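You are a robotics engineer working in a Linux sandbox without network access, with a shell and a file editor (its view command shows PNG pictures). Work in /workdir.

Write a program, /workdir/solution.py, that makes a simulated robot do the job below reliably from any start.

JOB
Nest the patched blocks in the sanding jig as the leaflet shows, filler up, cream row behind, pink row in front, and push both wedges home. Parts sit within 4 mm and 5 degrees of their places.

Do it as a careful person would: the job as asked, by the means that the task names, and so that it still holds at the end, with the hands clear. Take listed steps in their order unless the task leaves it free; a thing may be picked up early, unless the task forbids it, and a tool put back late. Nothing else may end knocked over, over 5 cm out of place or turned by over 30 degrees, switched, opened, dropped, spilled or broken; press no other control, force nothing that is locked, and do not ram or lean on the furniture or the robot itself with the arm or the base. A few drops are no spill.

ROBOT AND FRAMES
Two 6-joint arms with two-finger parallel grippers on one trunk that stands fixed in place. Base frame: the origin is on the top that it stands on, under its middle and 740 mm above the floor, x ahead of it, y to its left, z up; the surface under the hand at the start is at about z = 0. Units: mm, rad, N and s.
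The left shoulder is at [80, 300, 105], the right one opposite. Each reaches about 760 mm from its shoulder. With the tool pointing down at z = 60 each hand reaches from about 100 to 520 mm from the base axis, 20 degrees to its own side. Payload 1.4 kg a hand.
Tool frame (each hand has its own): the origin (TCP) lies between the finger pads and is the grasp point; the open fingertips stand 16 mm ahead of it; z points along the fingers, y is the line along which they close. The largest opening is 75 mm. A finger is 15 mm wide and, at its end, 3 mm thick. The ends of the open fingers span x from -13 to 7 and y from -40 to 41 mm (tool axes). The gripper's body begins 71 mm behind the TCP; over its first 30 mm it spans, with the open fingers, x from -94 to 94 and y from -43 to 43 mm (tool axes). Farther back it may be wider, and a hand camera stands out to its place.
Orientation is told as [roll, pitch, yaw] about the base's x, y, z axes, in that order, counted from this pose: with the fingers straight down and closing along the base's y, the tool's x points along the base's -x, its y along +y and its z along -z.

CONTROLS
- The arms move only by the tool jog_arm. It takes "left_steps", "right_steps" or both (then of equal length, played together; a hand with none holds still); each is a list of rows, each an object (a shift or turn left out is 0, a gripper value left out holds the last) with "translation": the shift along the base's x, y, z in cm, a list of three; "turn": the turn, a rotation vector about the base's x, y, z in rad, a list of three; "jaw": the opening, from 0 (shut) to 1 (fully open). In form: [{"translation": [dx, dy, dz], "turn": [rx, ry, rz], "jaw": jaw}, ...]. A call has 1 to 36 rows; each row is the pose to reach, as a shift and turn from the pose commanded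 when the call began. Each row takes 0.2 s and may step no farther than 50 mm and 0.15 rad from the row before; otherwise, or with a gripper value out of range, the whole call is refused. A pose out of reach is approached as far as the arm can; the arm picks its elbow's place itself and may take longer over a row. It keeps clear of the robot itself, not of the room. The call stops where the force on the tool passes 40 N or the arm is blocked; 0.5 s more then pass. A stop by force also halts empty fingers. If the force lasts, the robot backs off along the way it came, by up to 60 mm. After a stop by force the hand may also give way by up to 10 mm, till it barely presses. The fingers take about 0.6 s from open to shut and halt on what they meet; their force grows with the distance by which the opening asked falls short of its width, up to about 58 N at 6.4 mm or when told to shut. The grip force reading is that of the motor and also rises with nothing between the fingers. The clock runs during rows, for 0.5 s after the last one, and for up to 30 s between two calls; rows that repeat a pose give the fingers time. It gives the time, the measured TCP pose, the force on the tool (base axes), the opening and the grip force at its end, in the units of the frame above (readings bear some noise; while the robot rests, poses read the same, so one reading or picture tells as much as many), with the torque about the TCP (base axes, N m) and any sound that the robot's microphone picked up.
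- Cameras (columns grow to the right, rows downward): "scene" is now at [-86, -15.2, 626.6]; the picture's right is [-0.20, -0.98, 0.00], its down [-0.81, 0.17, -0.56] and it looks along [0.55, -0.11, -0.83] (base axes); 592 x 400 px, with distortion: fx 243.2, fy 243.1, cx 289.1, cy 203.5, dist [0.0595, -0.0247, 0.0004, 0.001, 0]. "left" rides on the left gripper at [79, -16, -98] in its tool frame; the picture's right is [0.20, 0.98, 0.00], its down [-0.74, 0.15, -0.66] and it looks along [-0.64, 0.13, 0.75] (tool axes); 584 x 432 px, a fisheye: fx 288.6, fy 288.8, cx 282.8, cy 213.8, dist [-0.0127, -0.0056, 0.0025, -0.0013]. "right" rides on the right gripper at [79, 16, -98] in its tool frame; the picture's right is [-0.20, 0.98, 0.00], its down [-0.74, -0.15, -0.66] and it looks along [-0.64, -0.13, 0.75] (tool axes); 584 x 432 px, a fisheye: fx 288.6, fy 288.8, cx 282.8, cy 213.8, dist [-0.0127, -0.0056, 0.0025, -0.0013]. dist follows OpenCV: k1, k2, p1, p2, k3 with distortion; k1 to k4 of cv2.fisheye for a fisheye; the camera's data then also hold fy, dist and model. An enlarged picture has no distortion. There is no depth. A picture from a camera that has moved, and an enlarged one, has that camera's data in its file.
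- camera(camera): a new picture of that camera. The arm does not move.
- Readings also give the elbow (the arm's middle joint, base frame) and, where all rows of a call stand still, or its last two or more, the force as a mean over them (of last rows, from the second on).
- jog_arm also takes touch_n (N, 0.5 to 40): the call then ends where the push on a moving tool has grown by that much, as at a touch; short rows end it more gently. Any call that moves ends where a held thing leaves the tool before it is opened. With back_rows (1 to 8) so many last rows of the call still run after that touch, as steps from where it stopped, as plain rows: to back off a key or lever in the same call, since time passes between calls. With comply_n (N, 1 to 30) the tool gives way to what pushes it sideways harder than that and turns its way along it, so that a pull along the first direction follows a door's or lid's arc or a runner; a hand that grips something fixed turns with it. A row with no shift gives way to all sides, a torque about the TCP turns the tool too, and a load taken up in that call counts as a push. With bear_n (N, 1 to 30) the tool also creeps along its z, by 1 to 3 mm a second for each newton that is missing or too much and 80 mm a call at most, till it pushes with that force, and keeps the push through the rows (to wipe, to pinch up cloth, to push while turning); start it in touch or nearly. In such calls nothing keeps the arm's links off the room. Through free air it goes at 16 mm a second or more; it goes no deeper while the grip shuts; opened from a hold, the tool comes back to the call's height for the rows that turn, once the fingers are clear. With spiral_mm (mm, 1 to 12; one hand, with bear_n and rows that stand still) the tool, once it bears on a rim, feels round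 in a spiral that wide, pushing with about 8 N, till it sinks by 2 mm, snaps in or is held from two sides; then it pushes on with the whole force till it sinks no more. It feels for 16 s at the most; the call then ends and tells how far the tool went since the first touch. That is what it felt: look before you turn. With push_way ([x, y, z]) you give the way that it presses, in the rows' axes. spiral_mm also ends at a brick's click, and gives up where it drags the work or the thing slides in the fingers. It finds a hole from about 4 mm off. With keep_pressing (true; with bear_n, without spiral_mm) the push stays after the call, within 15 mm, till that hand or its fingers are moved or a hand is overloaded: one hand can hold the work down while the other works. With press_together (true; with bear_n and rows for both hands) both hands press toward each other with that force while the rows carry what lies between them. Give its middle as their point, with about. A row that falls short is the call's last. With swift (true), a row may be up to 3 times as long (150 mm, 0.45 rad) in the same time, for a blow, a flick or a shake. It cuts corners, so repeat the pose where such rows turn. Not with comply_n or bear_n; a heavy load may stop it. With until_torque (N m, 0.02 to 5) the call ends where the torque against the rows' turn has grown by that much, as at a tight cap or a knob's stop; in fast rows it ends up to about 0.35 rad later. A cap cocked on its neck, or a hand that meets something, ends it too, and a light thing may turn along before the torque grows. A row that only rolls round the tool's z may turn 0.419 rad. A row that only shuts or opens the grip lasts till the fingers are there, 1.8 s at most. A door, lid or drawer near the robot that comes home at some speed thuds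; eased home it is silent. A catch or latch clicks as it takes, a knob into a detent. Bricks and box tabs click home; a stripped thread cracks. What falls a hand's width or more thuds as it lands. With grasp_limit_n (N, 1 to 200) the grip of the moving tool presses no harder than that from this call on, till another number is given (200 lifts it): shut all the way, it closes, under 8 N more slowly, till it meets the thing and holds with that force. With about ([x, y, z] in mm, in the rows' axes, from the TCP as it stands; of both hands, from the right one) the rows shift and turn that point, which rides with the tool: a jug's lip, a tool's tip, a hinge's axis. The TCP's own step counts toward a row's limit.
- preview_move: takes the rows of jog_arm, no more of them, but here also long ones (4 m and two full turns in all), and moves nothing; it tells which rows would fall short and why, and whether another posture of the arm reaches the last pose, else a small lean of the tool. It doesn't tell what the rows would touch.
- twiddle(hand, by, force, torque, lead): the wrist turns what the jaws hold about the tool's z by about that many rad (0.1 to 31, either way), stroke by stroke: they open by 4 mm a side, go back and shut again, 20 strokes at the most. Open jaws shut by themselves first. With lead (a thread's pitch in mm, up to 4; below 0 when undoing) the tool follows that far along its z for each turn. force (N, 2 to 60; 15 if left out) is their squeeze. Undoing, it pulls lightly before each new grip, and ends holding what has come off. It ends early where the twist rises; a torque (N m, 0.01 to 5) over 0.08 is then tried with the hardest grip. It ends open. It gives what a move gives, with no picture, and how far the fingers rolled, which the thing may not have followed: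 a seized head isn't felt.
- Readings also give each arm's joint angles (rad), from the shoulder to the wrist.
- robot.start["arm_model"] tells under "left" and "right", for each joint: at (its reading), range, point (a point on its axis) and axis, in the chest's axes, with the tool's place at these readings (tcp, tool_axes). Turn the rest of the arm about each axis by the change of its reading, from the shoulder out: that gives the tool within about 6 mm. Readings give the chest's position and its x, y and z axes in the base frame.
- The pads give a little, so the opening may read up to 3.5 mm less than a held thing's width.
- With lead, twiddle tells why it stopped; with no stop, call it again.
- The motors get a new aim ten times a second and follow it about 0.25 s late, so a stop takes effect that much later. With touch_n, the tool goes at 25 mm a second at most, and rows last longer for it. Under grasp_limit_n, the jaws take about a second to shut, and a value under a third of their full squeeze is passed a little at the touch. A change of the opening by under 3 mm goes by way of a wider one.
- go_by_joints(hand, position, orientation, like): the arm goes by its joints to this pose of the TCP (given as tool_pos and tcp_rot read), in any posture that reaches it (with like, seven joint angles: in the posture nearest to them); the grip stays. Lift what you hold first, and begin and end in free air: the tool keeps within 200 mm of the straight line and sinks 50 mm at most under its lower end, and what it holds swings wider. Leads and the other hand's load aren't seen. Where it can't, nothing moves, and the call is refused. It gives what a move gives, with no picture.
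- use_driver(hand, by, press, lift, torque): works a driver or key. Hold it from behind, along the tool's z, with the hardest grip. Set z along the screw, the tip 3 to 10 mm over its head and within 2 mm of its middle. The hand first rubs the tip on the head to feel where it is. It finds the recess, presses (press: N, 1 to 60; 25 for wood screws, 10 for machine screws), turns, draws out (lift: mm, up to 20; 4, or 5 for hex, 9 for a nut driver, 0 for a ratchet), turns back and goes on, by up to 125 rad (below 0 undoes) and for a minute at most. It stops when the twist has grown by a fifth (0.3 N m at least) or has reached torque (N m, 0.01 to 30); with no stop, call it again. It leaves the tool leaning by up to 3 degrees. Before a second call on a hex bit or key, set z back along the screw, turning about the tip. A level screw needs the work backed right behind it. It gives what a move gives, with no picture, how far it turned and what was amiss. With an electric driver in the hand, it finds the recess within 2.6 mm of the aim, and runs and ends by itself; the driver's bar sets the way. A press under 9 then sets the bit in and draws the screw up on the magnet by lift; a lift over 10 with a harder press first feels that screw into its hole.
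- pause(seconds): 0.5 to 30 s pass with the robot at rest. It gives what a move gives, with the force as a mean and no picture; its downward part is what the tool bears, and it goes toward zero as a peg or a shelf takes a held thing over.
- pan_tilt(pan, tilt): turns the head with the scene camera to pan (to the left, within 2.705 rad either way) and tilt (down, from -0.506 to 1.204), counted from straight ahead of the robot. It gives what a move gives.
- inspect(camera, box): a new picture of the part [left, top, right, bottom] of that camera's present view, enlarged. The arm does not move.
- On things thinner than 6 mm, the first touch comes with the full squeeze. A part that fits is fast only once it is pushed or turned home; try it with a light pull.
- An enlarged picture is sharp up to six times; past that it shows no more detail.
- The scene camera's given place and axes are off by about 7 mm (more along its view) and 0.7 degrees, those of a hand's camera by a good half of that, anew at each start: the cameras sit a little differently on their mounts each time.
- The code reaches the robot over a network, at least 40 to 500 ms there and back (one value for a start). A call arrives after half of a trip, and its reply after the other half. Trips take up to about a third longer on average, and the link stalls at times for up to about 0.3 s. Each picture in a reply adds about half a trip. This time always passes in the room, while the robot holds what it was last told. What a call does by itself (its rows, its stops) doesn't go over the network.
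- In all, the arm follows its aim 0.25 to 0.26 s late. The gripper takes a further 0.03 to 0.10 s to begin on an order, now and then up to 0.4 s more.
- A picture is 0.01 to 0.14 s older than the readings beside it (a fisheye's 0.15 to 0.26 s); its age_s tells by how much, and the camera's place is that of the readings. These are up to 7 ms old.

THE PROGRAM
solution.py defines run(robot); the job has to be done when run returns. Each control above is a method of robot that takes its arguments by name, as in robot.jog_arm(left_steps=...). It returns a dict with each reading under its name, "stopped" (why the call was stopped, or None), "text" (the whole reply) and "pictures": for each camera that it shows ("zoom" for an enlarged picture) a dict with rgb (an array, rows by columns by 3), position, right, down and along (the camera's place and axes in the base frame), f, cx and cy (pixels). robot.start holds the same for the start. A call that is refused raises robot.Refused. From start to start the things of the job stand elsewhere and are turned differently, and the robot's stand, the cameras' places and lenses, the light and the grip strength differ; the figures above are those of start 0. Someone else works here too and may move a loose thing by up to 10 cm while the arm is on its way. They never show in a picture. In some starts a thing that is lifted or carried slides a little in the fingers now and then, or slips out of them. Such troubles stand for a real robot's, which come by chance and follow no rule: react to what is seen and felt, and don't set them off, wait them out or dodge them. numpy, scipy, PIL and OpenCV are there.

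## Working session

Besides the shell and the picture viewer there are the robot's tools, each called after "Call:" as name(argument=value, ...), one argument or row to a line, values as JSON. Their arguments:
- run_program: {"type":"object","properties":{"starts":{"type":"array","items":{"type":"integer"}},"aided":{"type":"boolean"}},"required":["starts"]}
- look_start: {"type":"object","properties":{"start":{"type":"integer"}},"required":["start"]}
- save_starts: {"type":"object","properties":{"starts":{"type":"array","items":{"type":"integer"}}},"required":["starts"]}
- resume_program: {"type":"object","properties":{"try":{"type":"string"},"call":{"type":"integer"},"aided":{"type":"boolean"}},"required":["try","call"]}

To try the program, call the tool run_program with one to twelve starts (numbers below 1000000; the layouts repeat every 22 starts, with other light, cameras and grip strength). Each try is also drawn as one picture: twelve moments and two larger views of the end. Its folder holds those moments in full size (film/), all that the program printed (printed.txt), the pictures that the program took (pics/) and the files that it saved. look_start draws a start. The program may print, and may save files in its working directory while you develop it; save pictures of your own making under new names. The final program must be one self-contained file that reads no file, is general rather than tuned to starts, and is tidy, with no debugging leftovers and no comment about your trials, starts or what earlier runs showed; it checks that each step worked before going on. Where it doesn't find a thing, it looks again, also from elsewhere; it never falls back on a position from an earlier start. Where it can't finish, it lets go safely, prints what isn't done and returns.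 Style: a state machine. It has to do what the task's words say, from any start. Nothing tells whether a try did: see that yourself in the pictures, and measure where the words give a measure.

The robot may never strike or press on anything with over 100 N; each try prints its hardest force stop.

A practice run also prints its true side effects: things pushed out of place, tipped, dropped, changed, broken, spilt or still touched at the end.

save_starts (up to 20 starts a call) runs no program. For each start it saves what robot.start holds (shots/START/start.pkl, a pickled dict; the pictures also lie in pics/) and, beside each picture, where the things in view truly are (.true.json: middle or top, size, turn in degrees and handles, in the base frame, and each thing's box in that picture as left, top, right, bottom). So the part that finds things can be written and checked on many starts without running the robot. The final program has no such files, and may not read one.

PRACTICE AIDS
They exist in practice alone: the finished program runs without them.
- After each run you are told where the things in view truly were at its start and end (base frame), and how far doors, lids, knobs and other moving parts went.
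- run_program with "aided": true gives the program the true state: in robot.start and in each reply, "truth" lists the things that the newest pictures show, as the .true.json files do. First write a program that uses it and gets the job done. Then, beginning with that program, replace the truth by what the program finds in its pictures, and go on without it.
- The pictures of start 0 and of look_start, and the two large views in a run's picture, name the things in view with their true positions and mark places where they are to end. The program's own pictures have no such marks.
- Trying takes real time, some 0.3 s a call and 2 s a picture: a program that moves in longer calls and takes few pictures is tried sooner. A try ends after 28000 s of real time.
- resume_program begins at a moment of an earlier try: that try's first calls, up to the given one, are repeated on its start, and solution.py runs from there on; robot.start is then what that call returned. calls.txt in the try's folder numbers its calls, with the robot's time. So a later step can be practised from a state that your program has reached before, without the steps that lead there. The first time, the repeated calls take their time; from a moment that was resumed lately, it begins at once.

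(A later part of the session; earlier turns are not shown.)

```bash
cd /workdir && cat src/c_view.py src/d_find.py
```

```text
from b_model import *


# ---------------------------------------------------------------- pictures and edge fitting

class View:
    """One picture with its lens, the camera's believed pose and a mask of what is of no use."""

    def __init__(self, picture, pose=None):
        self.rgb = np.ascontiguousarray(picture["rgb"])
        self.focal = np.array([picture["f"], picture.get("fy", picture["f"])], float)
        self.centre = np.array([picture["cx"], picture["cy"]], float)
        self.model, self.dist = picture.get("model"), picture.get("dist")
        self.told = np.eye(4)
        axes = np.array([picture["right"], picture["down"], picture["along"]], float).T
        self.told[:3, :3] = Rotation.from_matrix(axes).as_matrix()
        self.told[:3, 3] = picture["position"]
        self.pose = self.told if pose is None else pose
        self.smooth = cv2.GaussianBlur(self.rgb.astype(np.float32), (0, 0), 0.6)
        self.masked = np.zeros(self.rgb.shape[:2], np.uint8)
        if self.model == "fisheye":
            rim = cv2.morphologyEx((self.rgb.max(2) < 12).astype(np.uint8), cv2.MORPH_OPEN, np.ones((15, 15)))
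            self.masked = cv2.dilate(rim, np.ones((13, 13)))
        self.masked[:2] = self.masked[-2:] = self.masked[:, :2] = self.masked[:, -2:] = 1

    def project(self, points):
        local = (points - self.pose[:3, 3]) @ self.pose[:3, :3]
        k = self.dist
        if self.model == "fisheye":
            r = np.hypot(local[..., 0], local[..., 1]) + 1e-9
            t = np.minimum(np.arctan2(r, local[..., 2]), 1.6)
            s = t * t
            flat = local[..., :2] * (t * (1 + s * (k[0] + s * (k[1] + s * (k[2] + s * k[3])))) / r)[..., None]
        else:
            flat = local[..., :2] / np.maximum(local[..., 2:], 1e-3)
            if self.model == "radial":
                x, y = flat[..., 0], flat[..., 1]
                s = np.minimum(x * x + y * y, 2.6)
                gain = 1 + s * (k[0] + s * (k[1] + s * k[4]))
                flat = np.stack([x * gain + 2 * k[2] * x * y + k[3] * (s + 2 * x * x),
                                 y * gain + 2 * k[3] * x * y + k[2] * (s + 2 * y * y)], -1)
        return np.clip(flat * self.focal + self.centre, -9999, 9999)

    def usable(self, pixels):
        rows, cols = self.masked.shape
        at = np.rint(pixels).astype(int)
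        return self.masked[np.clip(at[..., 1], 0, rows - 1), np.clip(at[..., 0], 0, cols - 1)] == 0

    def colours(self, pixels):
        """The picture's colours at an n x m array of pixels."""
        at = pixels.astype(np.float32)
        return cv2.remap(self.smooth, at[..., 0], at[..., 1], cv2.INTER_LINEAR, borderMode=cv2.BORDER_REPLICATE)

    def cover(self, things):
        """The pixels that the things take up."""
        cover = np.zeros_like(self.masked)
        shares = np.linspace(0, 1, 9)[:, None, None, None]
        for thing in things:
            for solid in thing.shape.solids:
                corners = apply(thing.pose, solid.reshape(-1, 3))
                points = (corners + shares * (corners[:, None] - corners)).reshape(-1, 3)
                points = points[(points - self.pose[:3, 3]) @ self.pose[:3, 2] > 10]
                if len(points):
                    cv2.fillConvexPoly(cover, cv2.convexHull(np.rint(self.project(points)).astype(np.int32)), 1)
        return cover

    def mask_out(self, things, margin=3):
        self.masked |= cv2.dilate(self.cover(things), np.ones((2 * margin + 1,) * 2))

    def without(self, things):
        """The same view with the things masked out."""
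        view = copy(self)
        view.masked = self.masked.copy()
        view.mask_out(things)
        return view

    def shows(self, points, things):
        """Which points are in the picture and not behind one of the things."""
        eye, seen = self.pose[:3, 3], self.usable(self.project(points))
        for thing in things:
            rays, to = points[seen] - eye, thing.pose[:3, 3] - eye
            share = np.clip(rays @ to / (rays * rays).sum(1), 0, 1)
            near = np.flatnonzero(seen)[np.linalg.norm(to - rays * share[:, None], axis=1) < thing.shape.radius]
            if len(near):
                back = inverse(thing.pose)
                seen[near] = ~thing.shape.hides(apply(back, eye), apply(back, points[near]))
        return seen

    def edges(self, things, others=(), outline_only=False):
        """The edge samples of the things that show: points, tangents, weights, whose they are."""
        columns = []
        for k, thing in enumerate(things):
            shape = thing.shape
            sight = apply(inverse(thing.pose), self.pose[:3, 3]) - shape.points
            facing = np.einsum("nij,nj->ni", shape.sides, sight) / np.linalg.norm(sight, axis=1)[:, None]
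            most, least = facing.max(1), facing.min(1)
            keep = (most > 0.12) & (shape.weights > 0) & ((least < 0) | (least > (2 if outline_only else 0.08)))
            columns.append((apply(thing.pose, shape.points[keep]), shape.tangents[keep] @ thing.pose[:3, :3].T,
                            shape.weights[keep], np.full(keep.sum(), k)))
        columns = [np.concatenate(column) for column in zip(*columns)]
        seen = self.shows(columns[0], list(things) + [other for other in others if other not in things])
        return [column[seen] for column in columns]

    def trace(self, points, tangents):
        """Where edge samples lie in the picture, their normals there, and how much each counts."""
        pixels = self.project(points)
        along = self.project(points + 0.2 * tangents) - pixels
        length = np.linalg.norm(along, axis=1) + 1e-9
        return pixels, along[:, ::-1] * [-1, 1] / length[:, None], np.minimum(1, length / 0.15) * self.usable(pixels)

    def contrast(self, pixels, normals, reach, step=0.5):
        """Colour contrast across each edge sample, at offsets of up to reach pixels."""
        offsets = np.arange(-reach - 2 * step, reach + 2.01 * step, step)
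        across = pixels[:, None] + normals[:, None] * offsets[:, None]
        along = normals[:, None, ::-1] * [-1, 1]
        profile = sum(self.colours(across + k * along) for k in (-1.2, 0, 1.2)) / 3
        change = profile[:, 2:] - profile[:, :-2]
        grey = change.mean(2, keepdims=True)
        return offsets[1:-1], np.sqrt(3 * grey[..., 0] ** 2 + 4 * ((change - grey) ** 2).sum(2))

    def find_edges(self, pixels, normals, reach):
        """Offset and strength of the best edge near each sample."""
        offsets, strength = self.contrast(pixels, normals, reach)
        inner = strength[:, 1:-1]
        peak = (inner >= strength[:, :-2]) & (inner > strength[:, 2:])
        merit = peak * np.sqrt(inner) * np.exp(-0.9 * (offsets[1:-1] / reach) ** 2)
        rows, k = np.arange(len(pixels)), merit.argmax(1) + 1
        a, b, c = strength[rows, k - 1], strength[rows, k], strength[rows, k + 1]
        found = offsets[k] + 0.5 * np.clip(0.5 * (a - c) / np.minimum(a - 2 * b + c, -1e-6), -1, 1)
        return found, b * peak.any(1)

    def slopes(self, points, pixels, normals, about):
        """How each sample moves along its normal per step of its body about the given point."""
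        grad = np.stack([((self.project(points + 0.05 * axis) - pixels) * normals).sum(1) / 0.05
                         for axis in np.eye(3)], 1)
        return np.hstack([grad, np.cross(points - about, grad)])

    def support(self, things, others=(), outline_only=False):
        """For each thing, the weight of its edges that the picture bears out and of all that show."""
        points, tangents, weights, whose = self.edges(things, others, outline_only)
        if not len(points):
            return np.zeros((2, len(things)))
        pixels, normals, counts = self.trace(points, tangents)
        found, strength = self.find_edges(pixels, normals, 2.5)
        borne = (np.abs(found) < 1.2) & (strength > 5)
        return np.array([np.bincount(whose, weights * counts * share, len(things)) for share in (borne, 1)])


def agreement(views, things, others=(), outline_only=False):
    """The share of the things' visible edges that the views bear out, and their weight."""
    borne, shown = sum(view.support(things, others, outline_only) for view in views).sum(1)
    return borne / max(shown, 1e-6), shown


EDGE_NOISE = 1.2


def edge_equations(view, points, tangents, weights, about, reach):
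    """Slopes, offsets and weights of the edge samples as they are found in the view."""
    if not len(points):
        return np.zeros((0, 6)), np.zeros(0), np.zeros(0)
    pixels, normals, counts = view.trace(points, tangents)
    found, strength = view.find_edges(pixels, normals, reach)
    return view.slopes(points, pixels, normals, about), found, weights * counts * np.clip((strength - 3) / 12, 0, 1)


def refine(pose, prior, covariance, equations, reaches):
    """Robust fit of a pose to edges. equations(pose, reach, afresh) searches them in each round."""
    stiffness = np.linalg.inv(covariance)
    for k, reach in enumerate(reaches):
        rows = equations(pose, reach, k in (0, len(reaches) - 2))
        slopes, found, weights = (np.concatenate(column) for column in zip(*rows))
        off, step = step_between(prior, pose), np.zeros(6)
        for softness in (0.6, 0.3, 0.2):
            trust = weights / (1 + ((found - slopes @ step) / (softness * reach)) ** 2) ** 2 / EDGE_NOISE ** 2
            normal = slopes.T @ (slopes * trust[:, None]) + stiffness
            step = np.linalg.solve(normal, slopes.T @ (trust * found) - stiffness @ off)
        pose = nudged(pose, step)
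    return pose, np.linalg.inv(normal)


def fit_thing(views, thing, others, covariance, reaches=(5, 3, 2, 2), prior=None):
    """Move the thing to where the views show it. Returns the covariance of its pose."""
    samples = {}

    def equations(pose, reach, afresh):
        thing.pose = pose
        for view in views if afresh else ():
            points, tangents, weights, _ = view.edges([thing], others)
            samples[view] = apply(inverse(pose), points), tangents @ pose[:3, :3], weights
        return [edge_equations(view, apply(pose, points), tangents @ pose[:3, :3].T, weights, pose[:3, 3], reach)
                for view, (points, tangents, weights) in samples.items()]

    thing.pose, left = refine(thing.pose, thing.pose if prior is None else prior, covariance, equations, reaches)
    return left


def fit_camera(views, things, others, covariance, reaches=(5, 3, 2, 2), prior=None, outline_only=False):
    """Move the camera that took all the views to where they fit the things (one list for each view)."""
    samples = {}

    def equations(pose, reach, afresh):
        for view, own in zip(views, things):
            view.pose = pose
            if afresh:
                samples[view] = view.edges(own, others, outline_only)[:3]
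        rows = [edge_equations(view, *samples[view], pose[:3, 3], reach) for view in views]
        return [(-slopes, found, weights) for slopes, found, weights in rows]

    start = views[0].pose
    pose, left = refine(start, start if prior is None else prior, covariance, equations, reaches)
    for view in views:
        view.pose = pose
    return left


def best_steps(view, things, others, about, steps, count=1, blur=1.5, outline_only=False):
    """Of many trial steps of the things about a point, those that lay most edges on contrast."""
    points, tangents, weights, _ = view.edges(things, others, outline_only)
    if len(points) < 5:
        return np.zeros((1, 6))
    some = slice(None, None, 1 + len(points) // 400)
    pixels, normals, counts = view.trace(points[some], tangents[some])
    moves = view.slopes(points[some], pixels, normals, about).astype(np.float32) @ steps.T.astype(np.float32)
    reach = min(70, int(np.abs(moves).max()) + 2)
    offsets, strength = view.contrast(pixels, normals, reach, step=1.0)
    strength = np.sqrt(np.clip(strength - 4, 0, 50)).astype(np.float32)
    strength *= view.usable(pixels[:, None] + normals[:, None] * offsets[:, None])
    strength = cv2.GaussianBlur(strength, (int(blur * 3) * 2 + 1, 1), blur)
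    at = np.clip(np.rint(moves - offsets[0]).astype(np.int32), 0, len(offsets) - 1)
    scores = (weights[some] * counts) @ np.take_along_axis(strength, at, 1)
    chosen = []
    while len(chosen) < count and scores.max() >= 0:
        chosen.append(scores.argmax())
        scores[np.abs(moves - moves[:, chosen[-1:]]).mean(0) < 2 * blur] = -1
    return steps[chosen]
from c_view import *


# ---------------------------------------------------------------- finding things

# Tones are log(red / green), log(green / blue) and log(green), each less that of the table.
TONES = {BLOCK: ((-0.17, -0.12, 0.15), (0.2, 0.13, 1.5)), BAR: ((0.17, 0.07, -0.8), (0.45, 0.35, 0.1)),
         WEDGE: ((0.55, -0.5, -3.0), (4.0, 1.0, 0.2)), JIG: ((0.08, 0.16, -0.2), (0.32, 0.5, 0.7))}
TONE_SLACK = np.array([0.08, 0.08, 0.25])
LYING = spread(3, 0.001, 0.001, 4)
NEAR_BY = draws(spread(4, 0.001, 0.001, 3), 3000)
AROUND = lattice(np.arange(-42, 43, 3), np.arange(-42, 43, 3), [0], [0], [0], np.arange(-5, 6, 5) * DEG)


def tones_of(rgb):
    red, green, blue = np.moveaxis(np.log(rgb + 4.0), -1, 0)
    return np.stack([red - green, green - blue, green], -1)


def likeness(tones, shape):
    low, high = TONES[shape]
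    return np.clip(1 - np.maximum(low - tones, tones - high) / TONE_SLACK, 0, 1).prod(-1)


class Area:
    """A level rectangle, given by a frame and its bounds in that frame."""

    def __init__(self, frame, x, y):
        self.frame, self.x, self.y = frame, x, y

    def grid(self, pitch, z):
        x, y = np.meshgrid(np.arange(*self.x, pitch), np.arange(*self.y, pitch))
        return apply(self.frame, np.stack([x, y, np.full(x.shape, z)], -1))


def note_table_tone(view, area, things):
    """Gives the view the tone of the bare table in it."""
    pixels = view.project(area.grid(8, 0)).reshape(-1, 2)
    pixels = np.rint(pixels[view.usable(pixels)]).astype(int)
    bare = pixels[view.cover(things)[pixels[:, 1], pixels[:, 0]] == 0]
    samples = view.smooth[bare[:, 1], bare[:, 0]] if len(bare) > 20 else view.smooth.reshape(-1, 3)
    view.table = np.median(tones_of(samples), axis=0)


def top_face(shape, pitch):
    """Samples of the shape's top: along its outline, their directions, and inside it."""
    on_top = (shape.points[:, 2] > shape.height - 0.1) & (shape.weights == 1)
    some = slice(None, None, 1 + on_top.sum() // 70)
    tangents = shape.tangents[on_top][some]
    inside = lattice(np.arange(shape.low[0], shape.high[0], pitch), np.arange(shape.low[1], shape.high[1], pitch),
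                     [shape.height])
    inside = inside[shape.gap(inside - [0, 0, 3]) < -2.5]
    for pose, radius, _ in shape.ovals:
        inside = inside[np.linalg.norm(inside - pose[:3, 3], axis=1) > radius + 1.5]
    inside = inside[np.random.default_rng(0).permutation(len(inside))[:30]]
    return shape.points[on_top][some], np.arctan2(tangents[:, 1], tangents[:, 0]), inside


def plan_of(views, shape, ground):
    """The views laid on a plane: how much each spot is an edge in 18 directions, and of the shape's tone."""
    total = np.zeros(ground.shape[:2] + (4,), np.float32)
    for view in views:
        pixels = view.project(ground)
        valid = cv2.erode(view.usable(pixels).astype(np.uint8), np.ones((3, 3))).astype(np.float32)
        tones = (tones_of(view.colours(pixels)) - view.table).astype(np.float32)
        gx, gy = (cv2.Sobel(tones, -1, *order, scale=1 / 8) * np.float32([2.5, 2.5, 1]) for order in ((1, 0), (0, 1)))
        norm = (gx * gx + gy * gy).sum(2) + 0.04 ** 2
        layers = (gy * gy - gx * gx).sum(2) / norm, -2 * (gx * gy).sum(2) / norm, likeness(tones, shape), valid
        total += np.dstack(layers) * valid[..., None]
    unseen = total[..., 3] == 0
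    cosine, sine, tone = np.moveaxis(total[..., :3] / np.maximum(total[..., 3:], 1), -1, 0)
    edges = [np.clip((cosine * np.cos(a) + sine * np.sin(a) - 0.4) / 0.5, 0, 1) for a in np.arange(18) * 20 * DEG]
    return ([np.where(unseen, 0.3, cv2.GaussianBlur(edge, (0, 0), 0.7)).astype(np.float32) for edge in edges],
            np.where(unseen, 0.3, tone).astype(np.float32))


def candidates(views, shape, area, floor, count, pitch=2.0):
    """The likeliest poses of the shape, lying on the given floor within the area."""
    ground = area.grid(pitch, floor + shape.height)
    edges, tone = plan_of(views, shape, ground)
    outline, directions, inside = top_face(shape, 3)
    rows, cols = tone.shape
    pad = int(shape.radius / pitch) + 2
    edges, tone = [np.pad(edge, pad) for edge in edges], np.pad(tone, pad)

    def mean_over(maps, points, yaw):
        total = np.zeros((rows, cols), np.float32)
        for layer, (x, y) in zip(maps, np.rint(apply(turn(z=yaw), points)[:, :2] / pitch).astype(int) + pad):
            total += layer[y:y + rows, x:x + cols]
        return total / len(points)

    best, best_yaw = np.zeros((2, rows, cols), np.float32)
    for yaw in np.arange(0, np.pi if shape is BAR else 2 * np.pi, 1.8 * pitch / shape.radius):
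        bins = np.rint((directions + yaw) / (10 * DEG)).astype(int) % 18
        score = mean_over([edges[k] for k in bins], outline, yaw) * mean_over([tone] * len(inside), inside, yaw)
        best_yaw[score > best] = yaw
        np.maximum(best, score, out=best)
    poses = []
    while len(poses) < count and best.max() > 0.12:
        row, col = np.unravel_index(best.argmax(), best.shape)
        poses.append(planar(*ground[row, col, :2], best_yaw[row, col] + yaw_of(area.frame), floor))
        taken = (120, 8) if shape is BAR else (14, 14)
        cv2.ellipse(best, (int(col), int(row)), [int(radius / pitch) for radius in taken],
                    float(best_yaw[row, col] / DEG), 0, 360, 0, -1)
    return poses


def patches(views, shape, area, count, pitch=4.0):
    """The spots in the area where a small patch has the shape's tone."""
    ground = area.grid(pitch, 20)
    tone = np.zeros(ground.shape[:2], np.float32)
    for view in views:
        pixels = view.project(ground)
        alike = likeness(tones_of(view.colours(pixels)) - view.table, shape)
        np.maximum(tone, alike ** 4 * view.usable(pixels), out=tone)
    tone, spots = cv2.GaussianBlur(tone, (0, 0), 10 / pitch) - 1.5 * cv2.GaussianBlur(tone, (0, 0), 35 / pitch), []
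    while len(spots) < count and tone.max() > 0.2:
        spots.append(ground[np.unravel_index(tone.argmax(), tone.shape)][:2])
        trace("patch", spots[-1], float(tone.max()))  #dev
        tone[np.linalg.norm(ground[..., :2] - spots[-1], axis=-1) < 50] = 0
    return spots


def merit(share, shown):
    """How well a thing explains the edges in some views, for choosing between unlike shapes."""
    return shown * (share - 0.65)


def guesses(views, shapes, pose, count):
    """The shapes, lying anyhow about the pose, where they roughly fit the view that shows most there."""
    view = max(views, key=lambda view: view.usable(view.project(AROUND[:, :3] + pose[:3, 3])).sum())
    things = [Thing(None, shape, pose @ turn(z=yaw * 15 * DEG)) for shape in shapes for yaw in range(24)]
    for thing in things:
        thing.pose = nudged(thing.pose, best_steps(view, [thing], [], pose[:3, 3], AROUND)[0])
    return sorted(things, key=lambda thing: -merit(*agreement([view], [thing])))[:count]


def tones_at(views, points, others):
    """The tones at those of the points that the views show."""
    tones = [tones_of(view.colours(view.project(points)[None])[0])[view.shows(points, others)] - view.table
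             for view in views]
    return np.concatenate(tones)


def refit(views, thing, others, covariance=LYING, trials=NEAR_BY, count=2, blur=1):
    """The thing as the views show it near its pose, the share of its edges borne out and the weight of all."""
    def starts():
        yield thing.pose
        for view in views:
            for step in best_steps(view, [thing], others, thing.pose[:3, 3], trials, count, blur):
                yield nudged(thing.pose, step)

    fits = []
    for pose in starts():
        trial = thing.at(pose)
        fit_thing(views, trial, others, covariance, (5, 3, 2, 2) if blur < 2 or not fits else (9, 7, 5, 3, 2, 2))
        fits.append((trial, *agreement(views, [trial], others)))
        if fits[-1][1] > 0.9:
            break
    return max(fits, key=lambda fit: fit[1] + 0.04 * (fit is fits[0]))


def find_camera(view, things, others, prior, covariance, enough=0.85):
    """Searches, coarse to fine, where the view was taken. Returns its agreement, pose and that pose's covariance."""
    def moved(scale, trials, count, blur):
        steps = best_steps(view, things, others, view.pose[:3, 3], draws(scale * covariance, trials), count, blur)
        return [nudged(view.pose, -step) for step in steps]

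    view.pose, fits = prior, []
    for view.pose in moved(2, 6000, 6, 4):
        for scale, blur in ((0.3, 3), (0.05, 2)):
            view.pose = moved(scale, 2000, 1, blur)[0]
        left = fit_camera([view], [things], others, 2 * covariance, (8, 5, 3, 2, 2), prior)
        fits.append((*agreement([view], things, others), view.pose, left))
        if fits[-1][0] > enough:
            break
    return max(fits, key=lambda fit: fit[0])


def in_sight(views, thing):
    """The views that have a fair part of the thing in them."""
    points = apply(thing.pose, thing.shape.rim[::5])
    return [view for view in views if view.usable(view.project(points)).mean() > 0.15]
```

```bash
cd /workdir && cat src/e_arm.py
```

```text
from d_find import *


# ---------------------------------------------------------------- the arms

class Trouble(Exception):
    """A step did not come out as planned."""


ROW_MM, ROW_RAD, ROWS = 45.0, 0.13, 36
FREE_LAG = np.array([3, 3, 5, DEG, DEG, DEG])   # a free hand rests nearer than this to its commanded pose

# What makes the true tool pose differ from the read one, as means and spreads: joint offsets,
# give under the hand's weight, the base against the scene, the tool against the wrist.
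ERROR_MEAN = np.r_[np.zeros(6), -0.004, -0.001, -0.009, -0.02, np.zeros(12)]
ERROR_SPREAD = np.r_[0.01, 0.01, 0.008, 0.02, 0.035, 0.03, 0.002, 0.003, 0.004, 0.004,
                     9, 9, 2, 0.3 * DEG, DEG, DEG, 1, 1, 2, 0.3 * DEG, 0.3 * DEG, DEG]
FIRST_DOUBT = np.diag(ERROR_SPREAD ** 2)
PLAY = spread(0.9, 0.6, 0.2, 0.2)

# How a part slides between the pads, about them and in the tool's axes: a little, and at the most.
PADS = np.array([0, 0, TIP - 4])
SLIDE = {shape: np.diag(np.square([mm, 0.5, mm, 0.7 * DEG, 1.2 * mm * DEG, 0.7 * DEG]))
         for shape, mm in ((BLOCK, 5), (WEDGE, 5), (BAR, 1.5))}
SLIDES = lattice(np.arange(-16, 17, 2), [0], np.arange(-16, 17, 2), [0], np.arange(-24, 25, 2) * DEG, [0])


def error_slopes(side, reading):
    """How each of those errors nudges the tool."""
    q = joints_for(side, reading)
    frames = arm_frames(side, np.where(np.isnan(q), [0, 1.2, CRANK, 0.5, np.pi / 2, 0], q))
    point, axes = reading[:3, 3], reading[:3, :3]
    hinges = [frame[:3, k] * sign for frame, k, sign in zip(frames, (2, 1, 1, 1, 0, 2), (-side, 1, 1, 1, side, side))]
    joints = np.array([np.r_[np.cross(hinge, point - frame[:3, 3]), hinge] for hinge, frame in zip(hinges, frames)]).T
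    load = (lever(axes @ [-25, 0, -95]) @ joints)[2, 1:5] / [300, 300, 100, 100]
    return np.hstack([joints, joints[:, 1:5] * load, lever(point - arm_base(side)), np.kron(np.eye(2), axes)])


class Rig:
    """The robot's calls; every reply brings both arms up to date."""

    def __init__(self, robot):
        self.robot = robot
        self.arms = [Arm(self, name, robot.start) for name in SIDES]

    def call(self, control, **arguments):
        try:
            reply = getattr(self.robot, control)(**arguments)
        except self.robot.Refused as refusal:
            raise Trouble(f"{control} was refused: {refusal}") from refusal
        if "left_tool_pos" in reply:
            for arm in self.arms:
                arm.note(reply)
        return reply

    def view(self, camera, box=None):
        if box is None:
            return View(self.call("camera", camera=camera)["pictures"][camera])
        return View(self.call("inspect", camera=camera, box=[int(edge) for edge in box])["pictures"]["zoom"])

    def other(self, arm):
        return self.arms[arm is self.arms[0]]

    def bodies(self):
        return [thing for arm in self.arms for thing in arm.body()]


class Arm:
    """One arm. Its poses are true ones, as far as its camera has shown how its readings err."""

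    def __init__(self, rig, name, start):
        self.rig, self.name, self.side = rig, name, SIDES[name]
        self.note(start)
        self.aim = self.reading
        self.mount = None
        self.errors, self.doubt = ERROR_MEAN, FIRST_DOUBT
        self.local_error = np.zeros(6)
        self.held = None    # the part between the fingers, posed in the tool's frame
        self.gripped = None     # that pose as the grip was planned
        self.askew = False  # whether the camera has failed to show that part
        self.barred = []    # tool poses at which the robot would not go on
        self.shunned = []   # tool poses at which a step failed

    def note(self, reply):
        self.reading = shift(*reply[self.name + "_tool_pos"])
        self.reading[:3, :3] = Rotation.from_euler("xyz", reply[self.name + "_tcp_rot"]).as_matrix() @ DOWN[:3, :3]
        self.opening = reply[self.name + "_opening"]

    def error_at(self, reading):
        return error_slopes(self.side, reading) @ self.errors + self.local_error

    @property
    def tool(self):
        return nudged(self.reading, self.error_at(self.reading))

    @property
    def load(self):
        """The held part, where it is now."""
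        return self.held.at(self.tool @ self.held.pose)

    def lead(self, most):
        """How far the command is ahead of the soft arm, cut to so many mm."""
        return at_most(self.aim[:3, 3] - self.reading[:3, 3], most)

    def reading_for(self, tool):
        reading = tool
        for _ in range(3):
            reading = nudged(tool, -self.error_at(reading))
        return reading

    def on_stand(self, tools):
        """One or many tool poses in the frame of the robot's stand, which differs a little from the scene's."""
        base = shift(*arm_base(self.side))
        return base @ inverse(nudged(base, self.errors[10:16])) @ tools @ inverse(nudged(np.eye(4), self.errors[16:]))

    def joints(self, tools):
        return joints_for(self.side, self.on_stand(tools))

    def room(self, tools):
        q = self.joints(np.asarray(tools))
        return np.minimum(room_in(q), room_in(q - self.errors[:6]))

    def body(self):
        return hand_of(self.tool, self.opening) + links_of(self.side, joints_for(self.side, self.reading))

    # ------------------------------------------------------------ moving

    def rows_along(self, start, path, pace):
        """Readings one row apart along the path, setting off and arriving gently."""
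        poses = [start] + [self.reading_for(tool) for tool in path]
        steps = [step_between(a, b) for a, b in zip(poses, poses[1:])]
        lengths = [max(np.linalg.norm(s[:3]) / ROW_MM, np.linalg.norm(s[3:]) / ROW_RAD) / pace + 1e-6 for s in steps]
        marks = np.r_[0, np.cumsum(lengths)]
        count = int(marks[-1] + 1.5) + (2 if marks[-1] > 1 else 0)
        speeds = np.minimum(1, np.minimum(np.arange(count) + 1, np.arange(count, 0, -1) - 0.3) / 2.5)
        rows = []
        for mark in np.cumsum(speeds) / speeds.sum() * marks[-1]:
            k = min(np.searchsorted(marks, mark) - 1, len(steps) - 1)
            rows.append(nudged(poses[k], steps[k] * (mark - marks[k]) / lengths[k]))
        return rows

    def send(self, rows, opening=None, **options):
        """Plays rows of readings. Returns why the arm was stopped, if it was."""
        while rows:
            now, rows = rows[:ROWS], rows[ROWS:]
            steps = [step_between(self.aim, row) for row in now]
            jaw = {} if opening is None else {"jaw": float(np.clip(opening / WIDEST, 0, 1))}
            steps = [{"translation": (step[:3] / 10).tolist(), "turn": step[3:].tolist(), **jaw} for step in steps]
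            reply = self.rig.call("jog_arm", **{self.name + "_steps": steps}, **options)
            trace("send", self.name, len(now), opening, options, reply["stopped"] and reply["stopped"][:60], step_between(now[-1], self.reading) * U, reply[self.name + "_wrist_force"], self.opening)  #dev
            if "out of reach" in reply["text"]:
                self.aim = self.reading
                self.barred.append(self.tool)
                raise Trouble(f"the {self.name} arm doesn't reach")
            if reply["stopped"]:
                self.aim = self.aim_after(reply["stopped"], [self.aim] + now)
                return reply["stopped"]
            self.aim = now[-1]
        return None

    def aim_after(self, stop, rows):
        """The commanded pose after a stop: the reading, put on the line of the row if that is told and near."""
        told = re.search(r"row (\d+).*row's line", stop)
        if not told:
            return self.reading
        start, end = rows[int(told[1]) - 1], rows[int(told[1])]
        way, ahead = (end - start)[:3, 3], (end - self.reading)[:3, 3]
        aside = ahead - way * (ahead @ way) / (way @ way + 1e-9)
        return shift(*aside) @ self.reading if way @ way > 1e-4 and np.linalg.norm(aside) < 4.5 else self.reading

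    def move(self, legs, opening=None, pace=1.0, **options):
        """Moves along legs, each a list of tool poses. Returns why the arm was stopped, if it was."""
        rows = [self.aim]
        for leg in legs:
            rows += self.rows_along(rows[-1], leg, pace)
        return self.send(rows[1:] + rows[-1:], opening, **options)

    def go(self, legs, opening=None, pace=1.0, **options):
        """A move that should meet nothing."""
        stopped = self.move(legs, opening, pace, **options)
        if stopped:
            raise Trouble(f"the {self.name} arm was stopped: {stopped}")
        lag = step_between(self.aim, self.reading)
        if "touch_n" not in options:
            self.aim = nudged(self.aim, lag - np.clip(lag, -FREE_LAG, FREE_LAG))
        if np.linalg.norm(lag[:3]) > 14:
            raise Trouble(f"the {self.name} arm is held back")

    def set_jaw(self, opening, **options):
        return self.send([self.aim] * 3, opening, **options)

    def relax(self, opening):
        """Opens the fingers, and takes back a sideways lead that would make the freed hand jump."""
        return self.send([shift(*(self.lead(2) - self.lead(30))[:2]) @ self.aim] * 3, opening)

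    # ------------------------------------------------------------ the hand's camera

    def find_mount(self):
        """Finds how the camera really sits from where it shows the fingers. Ends with them open."""
        views, fingers = [], []
        for opening in (30, WIDEST):
            self.set_jaw(opening)
            views.append(self.rig.view(self.name))
            fingers.append(fingers_of(np.eye(4), self.opening))
        views[0].pose = told = inverse(self.reading) @ views[-1].told
        trials = np.pad(lattice(*[np.arange(-12, 12.1, 1.5)] * 3), ((0, 0), (0, 3)))
        fits = []
        for step in best_steps(views[0], fingers[0], [], np.zeros(3), trials, 3, outline_only=True):
            views[0].pose = nudged(told, -step)
            fit_camera(views, fingers, [], spread(4, 4, 0.3, 0.3), prior=told, outline_only=True)
            shares = [agreement([view], own, outline_only=True)[0] for view, own in zip(views, fingers)]
            fits.append((np.mean(shares), views[0].pose))
        share, self.mount = max(fits, key=lambda fit: fit[0])
        trace("mount", self.name, share, step_between(told, self.mount) * U)  #dev
        return share > 0.5

    def snap(self, things):
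        """A picture from the hand's camera, without the hand and what it holds, whose pose is brought up to date."""
        view = self.rig.view(self.name)
        view.pose = self.mount
        view.mask_out(hand_of(np.eye(4), self.opening)[:3], 4)
        if self.held:
            self.fit_held(view, [thing.at(inverse(self.tool) @ thing.pose) for thing in things])
            view.mask_out([self.held], 4)
        view.pose = self.tool @ self.mount
        return view

    def fit_held(self, view, others):
        """Refits the held part, starting from a pose that is square between the pads."""
        slid = step_between(self.gripped, self.held.pose) * [1, 0, 1, 0, 1, 0]
        square = self.held.at(nudged(self.gripped, slid))
        to_part = lever(square.pose[:3, 3] - PADS)
        covariance = to_part @ SLIDE[square.shape.upright] @ to_part.T
        fitted, share, _ = refit([view], square, others, covariance, SLIDES @ to_part.T, 10, 2)
        fitted, share, _ = refit([view], fitted, others, covariance, SLIDES @ to_part.T / 2.5, 5)
        trace("held", share, step_between(self.held.pose, fitted.pose) * U, step_between(self.gripped, fitted.pose) * U)  #dev
        self.askew = share < 0.6
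        if self.askew:
            raise Trouble(f"the {self.name} hand's camera doesn't show the part in the fingers")
        self.held.pose = fitted.pose

    def locate(self, view, things, others):
        """Poses the hand's view among the things, and learns from it. Returns whether they fit.

        Where they don't, it doubts all that it has learnt and searches more widely.
        """
        slopes = error_slopes(self.side, self.reading)
        tool = nudged(self.reading, slopes @ self.errors)
        prior = tool @ self.mount
        to_camera = lever(prior[:3, 3] - tool[:3, 3])

        def fit(doubt):
            expected = slopes @ doubt @ slopes.T + PLAY
            return *find_camera(view, things, others, prior, to_camera @ expected @ to_camera.T), doubt, expected

        best = fit(self.doubt)
        if best[0] < 0.7 and best[1] > 120:
            wide = fit(FIRST_DOUBT)
            best = wide if wide[0] > max(0.8, best[0] + 0.2) else best
        share, shown, view.pose, left, doubt, expected = best
        found = step_between(tool, view.pose @ inverse(self.mount))
        trace("locate", self.name, share, shown, found * U, "exp", np.sqrt(np.diag(expected))[:3], "left", np.sqrt(np.diag(left)) * U)  #dev
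        if share < 0.5 or shown < 25:
            view.pose = self.tool @ self.mount
            return False
        to_tool = np.linalg.inv(to_camera)
        gain = doubt @ slopes.T @ np.linalg.inv(expected) * (share > 0.75)
        self.errors = self.errors + gain @ found
        self.doubt = doubt - gain @ (expected - to_tool @ left @ to_tool.T / 2) @ gain.T
        self.local_error = found - slopes @ gain @ found
        return True
```

```bash
cd /workdir && cat src/f_scene.py
```

```text
from e_arm import *


# ---------------------------------------------------------------- what lies where

PINKISH, FILLER_SHADE = 0.035, 0.22     # in tones: a pink top is redder than this, and filler darker than its top
HELD_BAR = np.diag(np.square([3, 0.6, 2, 0.3 * DEG, 2 * DEG, 0.25 * DEG]))     # the doubt in its pose, in its own axes

# How near its place a part has to be (mm, rad): as it is laid in, once the rows are pushed together, and in the end.
LAID, READY, HOME = (6.5, 8 * DEG), (3.3, 4 * DEG), (3.9, 4.8 * DEG)


class Scene:
    """The jig, the leaflet and the parts, as last seen."""

    def __init__(self, rig):
        self.rig = rig
        self.jig = self.leaflet = None
        self.parts, self.misfits = [], []   # misfits lie near their places, but not near enough
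        self.changed = False                # whether a part has gone from where it lay since the last survey
        self.lost = []                      # such parts and dropped ones, where they last were
        self.camera_error, self.whole = np.eye(4), None     # how the head's camera really sits; its last full view
        self.cells = self.unseen = None     # spots on the bench, and how much each is worth a look

    def things(self, but=None):
        return [thing for thing in [self.jig, self.leaflet] + self.parts if thing and thing is not but]

    def obstacles(self, but=None):
        wall = [Thing("wall", WALL, self.jig.pose)] if self.jig else []
        return self.things(but) + wall + [TABLE]

    def bench(self):
        return Area(self.jig.pose, (-520, 230), (-600, 600))

    def board(self):
        return Area(self.jig.pose, (-260, 80), (-260, 260))

    def missing(self, shape):
        kinds = [kind for kind in COUNTS if SHAPES[kind] is shape]
        return sum(COUNTS[kind] for kind in kinds) - sum(part.shape.upright is shape for part in self.parts)

    # ------------------------------------------------------------ the head's camera

    def head_view(self, box=None):
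        view = self.rig.view("scene", box)
        view.pose = view.told @ self.camera_error
        view.mask_out(self.rig.bodies(), 1)
        return view

    def close_up(self, pose, solid):
        """An enlarged picture that holds the solid at that pose."""
        pixels = self.whole.project(apply(pose, solid.reshape(-1, 3)))
        size = np.array(self.whole.rgb.shape[1::-1])
        half = size * np.clip((np.ptp(pixels, axis=0) / size).max() * 1.06, 1 / 6, 1) / 2
        middle = np.clip((pixels.min(0) + pixels.max(0)) / 2, half, size - half)
        return self.head_view([*(middle - half), *(middle + half)])

    def tiles(self, whole):
        """Enlarged pictures that cover the bench."""
        pixels = whole.project(self.bench().grid(20, 20)).reshape(-1, 2)
        pixels = pixels[whole.usable(pixels)]
        size = np.array(whole.rgb.shape[1::-1]) / 2.8
        low, high = pixels.min(0), pixels.max(0)
        counts = np.ceil((high - low - 6) / (size - 6)).astype(int)
        corners = lattice(*[np.linspace(a, max(a, b - s), n) for a, b, s, n in zip(low, high, size, counts)])
        views = []
        for corner in corners:
            inside = ((pixels >= corner) & (pixels <= corner + size)).all(1)
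            if inside.sum() > 15:
                views.append(self.head_view([*corner, *np.minimum(corner + size, whole.rgb.shape[1::-1])]))
                pixels = pixels[~inside]
        return views

    def find_jig(self, whole):
        """Finds the jig, and from its known size how the head's camera really sits."""
        note_table_tone(whole, Area(np.eye(4), (0, 550), (-450, 450)), [])
        for pose in candidates([whole], JIG, Area(np.eye(4), (50, 800), (-650, 650)), 0, 3, pitch=4.0):
            jig = Thing("jig", JIG, pose)
            fit_thing([whole], jig, [], spread(5, 0.001, 0.001, 2), (3, 2, 2))
            view = self.close_up(jig.pose, JIG.corners)
            share, _, view.pose, _ = find_camera(view, [jig], [], view.told, spread(7, 8, 0.7, 0.7), enough=0.97)
            trace("jig", xyw(jig.pose), share, step_between(view.told, view.pose) * U)  #dev
            if share > 0.8:
                self.jig, self.camera_error = jig, inverse(view.told) @ view.pose
                whole.pose = whole.told @ self.camera_error
                return True
        return False

    def find_leaflet(self, whole):
        fits = []
        for y in (-140, -70, 0, 70, 140):
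            leaflet = Thing("leaflet", LEAFLET, self.jig.pose @ shift(130, y))
            trials = lattice(np.arange(-60, 61, 5), np.arange(-50, 51, 5), [0], [0], [0], np.arange(-14, 15) * DEG)
            trials[:, :2] = trials[:, :2] @ self.jig.pose[:2, :2].T
            leaflet.pose = nudged(leaflet.pose, best_steps(whole, [leaflet], [], leaflet.pose[:3, 3], trials, blur=1)[0])
            fit_thing([whole], leaflet, [], spread(10, 0.001, 0.001, 3), (5, 4, 3, 2, 2))
            fits.append((agreement([whole], [leaflet])[0], leaflet))
        share, leaflet = max(fits, key=lambda fit: fit[0])
        trace("leaflet", xyw(inverse(self.jig.pose) @ leaflet.pose), [round(f[0], 2) for f in fits])  #dev
        if share > 0.5:
            self.leaflet = leaflet

    # ------------------------------------------------------------ the parts

    def name(self, views, part):
        """Gives the part its kind by the tone of its top, if that shows and suits its shape."""
        tones, filler = (tones_at(views, apply(part.pose, points), self.things(but=part))
                         for points in (top_face(part.shape, 3)[2], apply(FILLER, lattice([-2, 2], [-1, 1], [0]))))
        if len(tones) < 6 or likeness(tones, part.shape).mean() < 0.4:
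            return
        if part.shape is BLOCK: trace("filler", len(filler) and float(np.median(tones[:, 2]) - np.median(filler[:, 2])))  #dev
        if part.shape is BLOCK and len(filler) and np.median(tones[:, 2]) - np.median(filler[:, 2]) < FILLER_SHADE:
            return
        part.redness = np.median(tones[:, 0])
        part.kind = {BAR: "bar", WEDGE: "wedge", BLOCK: "pink" if part.redness > PINKISH else "cream"}[part.shape]

    def sort_blocks(self):
        """With all blocks in sight and falling into two halves by tone, the redder half is pink."""
        blocks = sorted((part for part in self.parts if part.shape is BLOCK), key=lambda part: part.redness)
        steps = np.diff([block.redness for block in blocks])
        if len(blocks) == COUNTS["cream"] + COUNTS["pink"] and steps.argmax() == COUNTS["cream"] - 1:
            for k, block in enumerate(blocks):
                block.kind = "cream" if k < COUNTS["cream"] else "pink"
            trace("redness", np.array([block.redness for block in blocks]))  #dev

    def overlaps(self, part):
        return clearance(np.vstack([part.skin(), apply(part.pose, part.shape.inside)]), self.things(but=part), 1) < -4

    def floor_at(self, pose):
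        return BOARD if self.jig.gap(np.r_[pose[:2, 3], 1]) < 0 else 0.0

    def fit_lying(self, views, part):
        """Fits a part that lies flat. Returns the share of its edges borne out and the weight of all."""
        others = self.things(but=part)
        part.pose = refit(views, part, others)[0].pose
        if part.shape is BAR:
            slid = [part.at(part.pose @ shift(x)) for x in np.arange(-120, 121, 4)]
            part.pose = max(slid, key=lambda bar: np.prod(agreement(views, [bar], others))).pose
            fit_thing(views, part, others, LYING)
        return agreement(views, [part], others)

    def find_parts(self, views, area, floor=0.0):
        """Looks in the views for the parts that are missing."""
        for shape in (BAR, WEDGE, BLOCK):
            if not self.missing(shape):
                continue
            found, poses = [], candidates(views, shape, area, floor, 18 if shape is BLOCK else 6)
            for pose in poses + [self.jig.pose @ place.pose for place in PLACES if SHAPES[place.kind] is shape]:
                part = Thing(None, shape, pose)
                own = in_sight(views, part)
                if own and self.floor_at(pose) == floor and not self.overlaps(part):
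                    found.append((*self.fit_lying(own, part), part, own))
            for share, shown, part, own in sorted(found, key=lambda fit: -fit[0] ** 4 * fit[1]):
                if share > 0.8 and shown > 30 and self.missing(shape) and not self.overlaps(part):
                    self.name(own, part)
                    if part.kind:
                        self.parts.append(part)
                if share > 0.6 and (part.kind or not self.overlaps(part)): trace("part", part.kind, xyw(self.on_jig(part)), floor, share, shown)  #dev
        self.sort_blocks()

    def find_fallen(self, views, lost):
        """Looks round where a part was lost whether it has come to lie on another face."""
        shape, blanked = lost.shape.upright, [view.without(self.parts) for view in views]
        for spot in patches(blanked, shape, Area(shift(*lost.pose[:2, 3]), (-170, 170), (-170, 170)), 3):
            near = guesses(blanked, [shape, *OVERTURNED[shape]], shift(*spot, self.floor_at(shift(*spot))), 14)
            fits = [refit(own, part, self.things()) for part in near if (own := in_sight(views, part))]
            fits = [(merit(share, shown), part) for part, share, shown in fits
                    if share > 0.8 and shown > 30 and not self.overlaps(part)]
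            for m, part in fits: trace("fallen", [shape, *OVERTURNED[shape]].index(part.shape), step_between(np.eye(4), self.on_jig(part)) * U, m)  #dev
            if fits:
                part = max(fits, key=lambda fit: fit[0])[1]
                if part.shape.is_upright:
                    self.name(in_sight(views, part), part)
                else:
                    part.kind = lost.kind
                if part.kind:
                    self.parts.append(part)
                    return

    def track(self, views, part):
        """Refits a known part. Returns whether the views show it there, or None if they show too little."""
        own = in_sight(views, part)
        if not own:
            return None
        trial, share, shown = refit(own, part, self.things(but=part))
        trace("track", part.kind, xyw(self.on_jig(trial)), xyw(trial.pose) - xyw(part.pose), share, shown)  #dev
        if shown < 30:
            return None
        found = bool(share > 0.6 and self.jig.gap(apply(trial.pose, trial.shape.rim) + [0, 0, 2]).min() > -1.8)
        if found:
            part.pose = trial.pose
        return found

    def confirm(self, views, part):
        """Refits a part, afresh from its place if it has one, and forgets it if the views deny it."""
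        found = self.track(views, part)
        for place in PLACES:
            if found is False and self.sits(part, place):
                twin = part.at(self.jig.pose @ place.pose)
                self.parts.remove(part)
                found = self.track(views, twin)
                self.parts.append(part)
                part.pose = twin.pose
        if found is False:
            self.forget(part)

    def forget(self, part):
        self.parts.remove(part)
        self.lost.append(part)
        self.changed = True

    def lose(self, arm):
        """Notes where the held part has left the hand."""
        self.lost.append(arm.load)
        arm.held = None

    def put_down(self, part):
        self.parts.append(part)
        self.misfits = [other for other in self.misfits if other is not part]

    def survey(self):
        """Brings everything up to date with the head's camera. Returns whether the jig is in sight."""
        whole = self.whole = self.head_view()
        if not self.jig and not self.find_jig(whole):
            return False
        if not self.leaflet:
            self.find_leaflet(whole)
        views = self.tiles(whole)
        for view in views:
            note_table_tone(view, self.bench(), self.things())
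        for part in list(self.parts):
            self.confirm(views, part)
        self.changed = False
        self.find_parts(views, self.bench())
        self.find_parts(views, self.board(), BOARD)
        for lost in self.lost[:-4:-1]:
            if self.missing(lost.shape.upright) and lost.shape is not BAR:
                self.find_fallen(views, lost)
        self.lost = [lost for lost in self.lost if self.missing(lost.shape.upright)]
        self.cells = self.bench().grid(25, 15).reshape(-1, 3)
        seen = np.any([view.usable(view.project(self.cells)) for view in views], axis=0)
        self.unseen = np.where(seen, 0.03, 1.0) * (np.abs(apply(inverse(self.jig.pose), self.cells)[:, 1]) < 540)
        return True

    def inspect(self):
        """Refits the parts in the jig in enlarged pictures, and notes those that sit too loosely."""
        views = [self.close_up(self.jig.pose, prism(box(-165, 25, y - 105, y + 105), 0, FENCE)) for y in (-95, 95)]
        for part in [part for part in self.parts if not self.is_loose(part)]:
            self.confirm(views, part)
        self.misfits, within = [], HOME if any(map(self.occupant, WEDGES)) else READY
        self.misfits = [part for place in PLACES
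                        if not place.push and (part := self.occupant(place)) and not self.sits(part, place, within)]

    def look(self, arm, sure=True, moved=None):
        """Takes a picture with the hand's camera, finds the hand from it, and checks the parts near by.

        A part that may have moved serves to find the hand only if the other things don't.
        """
        view = arm.snap(self.things())
        robot = self.rig.other(arm).body() + arm.body()[4:6]
        marks = [self.jig] + [part for part in self.parts if part is not moved]
        located = arm.locate(view, marks, self.things() + robot) or bool(moved) and arm.locate(
            view, marks + [moved], self.things() + robot)
        if sure and not located:
            raise Trouble(f"the {arm.name} hand's camera doesn't show what was expected")
        view.mask_out(robot)
        for part in [part for part in self.parts if located and part is not moved]:
            if apart(part.pose, arm.tool)[0] < 90 + part.shape.radius:
                if not self.is_loose(part):
                    self.track([view], part)
                else:
                    share, shown = agreement([view], [part], self.things())
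                    self.changed |= bool(share < 0.4 and shown > 50)
        if sure and arm.held and arm.held.shape is BAR:
            self.look_at_ends(arm)
        return view

    def look_at_ends(self, arm):
        """Refits a held bar with the head's camera, which tells far better how it lies lengthwise."""
        bar = arm.load
        views = [self.close_up(bar.pose, prism(box(x - 50, x + 50, -30, 30), 0, 20)) for x in (-140, 140)]
        axes = np.kron(np.eye(2), bar.pose[:3, :3])
        covariance = axes @ HELD_BAR @ axes.T
        fitted, share, shown = refit(views, bar, self.things(), covariance, draws(4 * covariance, 8000), 4)
        trace("ends", share, shown, step_between(self.on_jig(bar), self.on_jig(fitted)) * U)  #dev
        if share > 0.7 and shown > 20:
            arm.held.pose = inverse(arm.tool) @ fitted.pose
        elif shown > 60:
            raise Trouble("the head's camera doesn't show the bar in the fingers")

    def look_for_parts(self, arm):
        view = self.look(arm, sure=False)
        ahead = view.pose[:3, 3] + 200 * view.pose[:3, 2]
        area = Area(shift(*ahead[:2]), (-240, 240), (-240, 240))
        note_table_tone(view, area, self.things())
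        for floor in (0.0, BOARD):
            self.find_parts([view], area, floor)

    # ------------------------------------------------------------ parts and places

    def on_jig(self, part):
        return inverse(self.jig.pose) @ part.pose

    def is_loose(self, part):
        return bool(part.pose[2, 3] < BOARD / 2)

    def miss(self, part, pose):
        """The step from a pose in the jig's frame to the part, in that frame."""
        turns = (0, np.pi) if part.shape is BAR else (0,)
        steps = [step_between(pose @ turn(z=angle), self.on_jig(part)) for angle in turns]
        return min(steps, key=lambda step: np.linalg.norm(step[3:]))

    def sits(self, part, place, within=LAID):
        if part.kind != place.kind or not part.shape.is_upright or part in self.misfits:
            return False
        off, turned = np.linalg.norm(self.miss(part, place.pose).reshape(2, 3), axis=1)
        return off < within[0] and turned < within[1] and off + turned * part.shape.radius < 10

    def occupant(self, place):
        return next((part for part in self.parts if self.sits(part, place)), None)

    def is_home(self, place):
        return any(self.sits(part, place, HOME) for part in self.parts)

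    def spare(self):
        """The parts that are in no place."""
        return [part for part in self.parts if not any(self.sits(part, place) for place in PLACES)]

    def is_lined_up(self, part, place):
        """Whether the part lies on the board where a push takes it to the place."""
        if not place.push or part.kind != place.kind or not part.shape.is_upright or self.is_loose(part):
            return False
        miss, way = self.miss(part, place.pose), np.r_[place.push, 0]
        along = miss[:3] @ way
        before, across, turned = {BAR: (20, 5, 5 * DEG), WEDGE: (85, 14, 12 * DEG)}[part.shape]
        return -before < along < 6 and np.linalg.norm(miss[:3] - along * way) < across and abs(miss[5]) < turned
```

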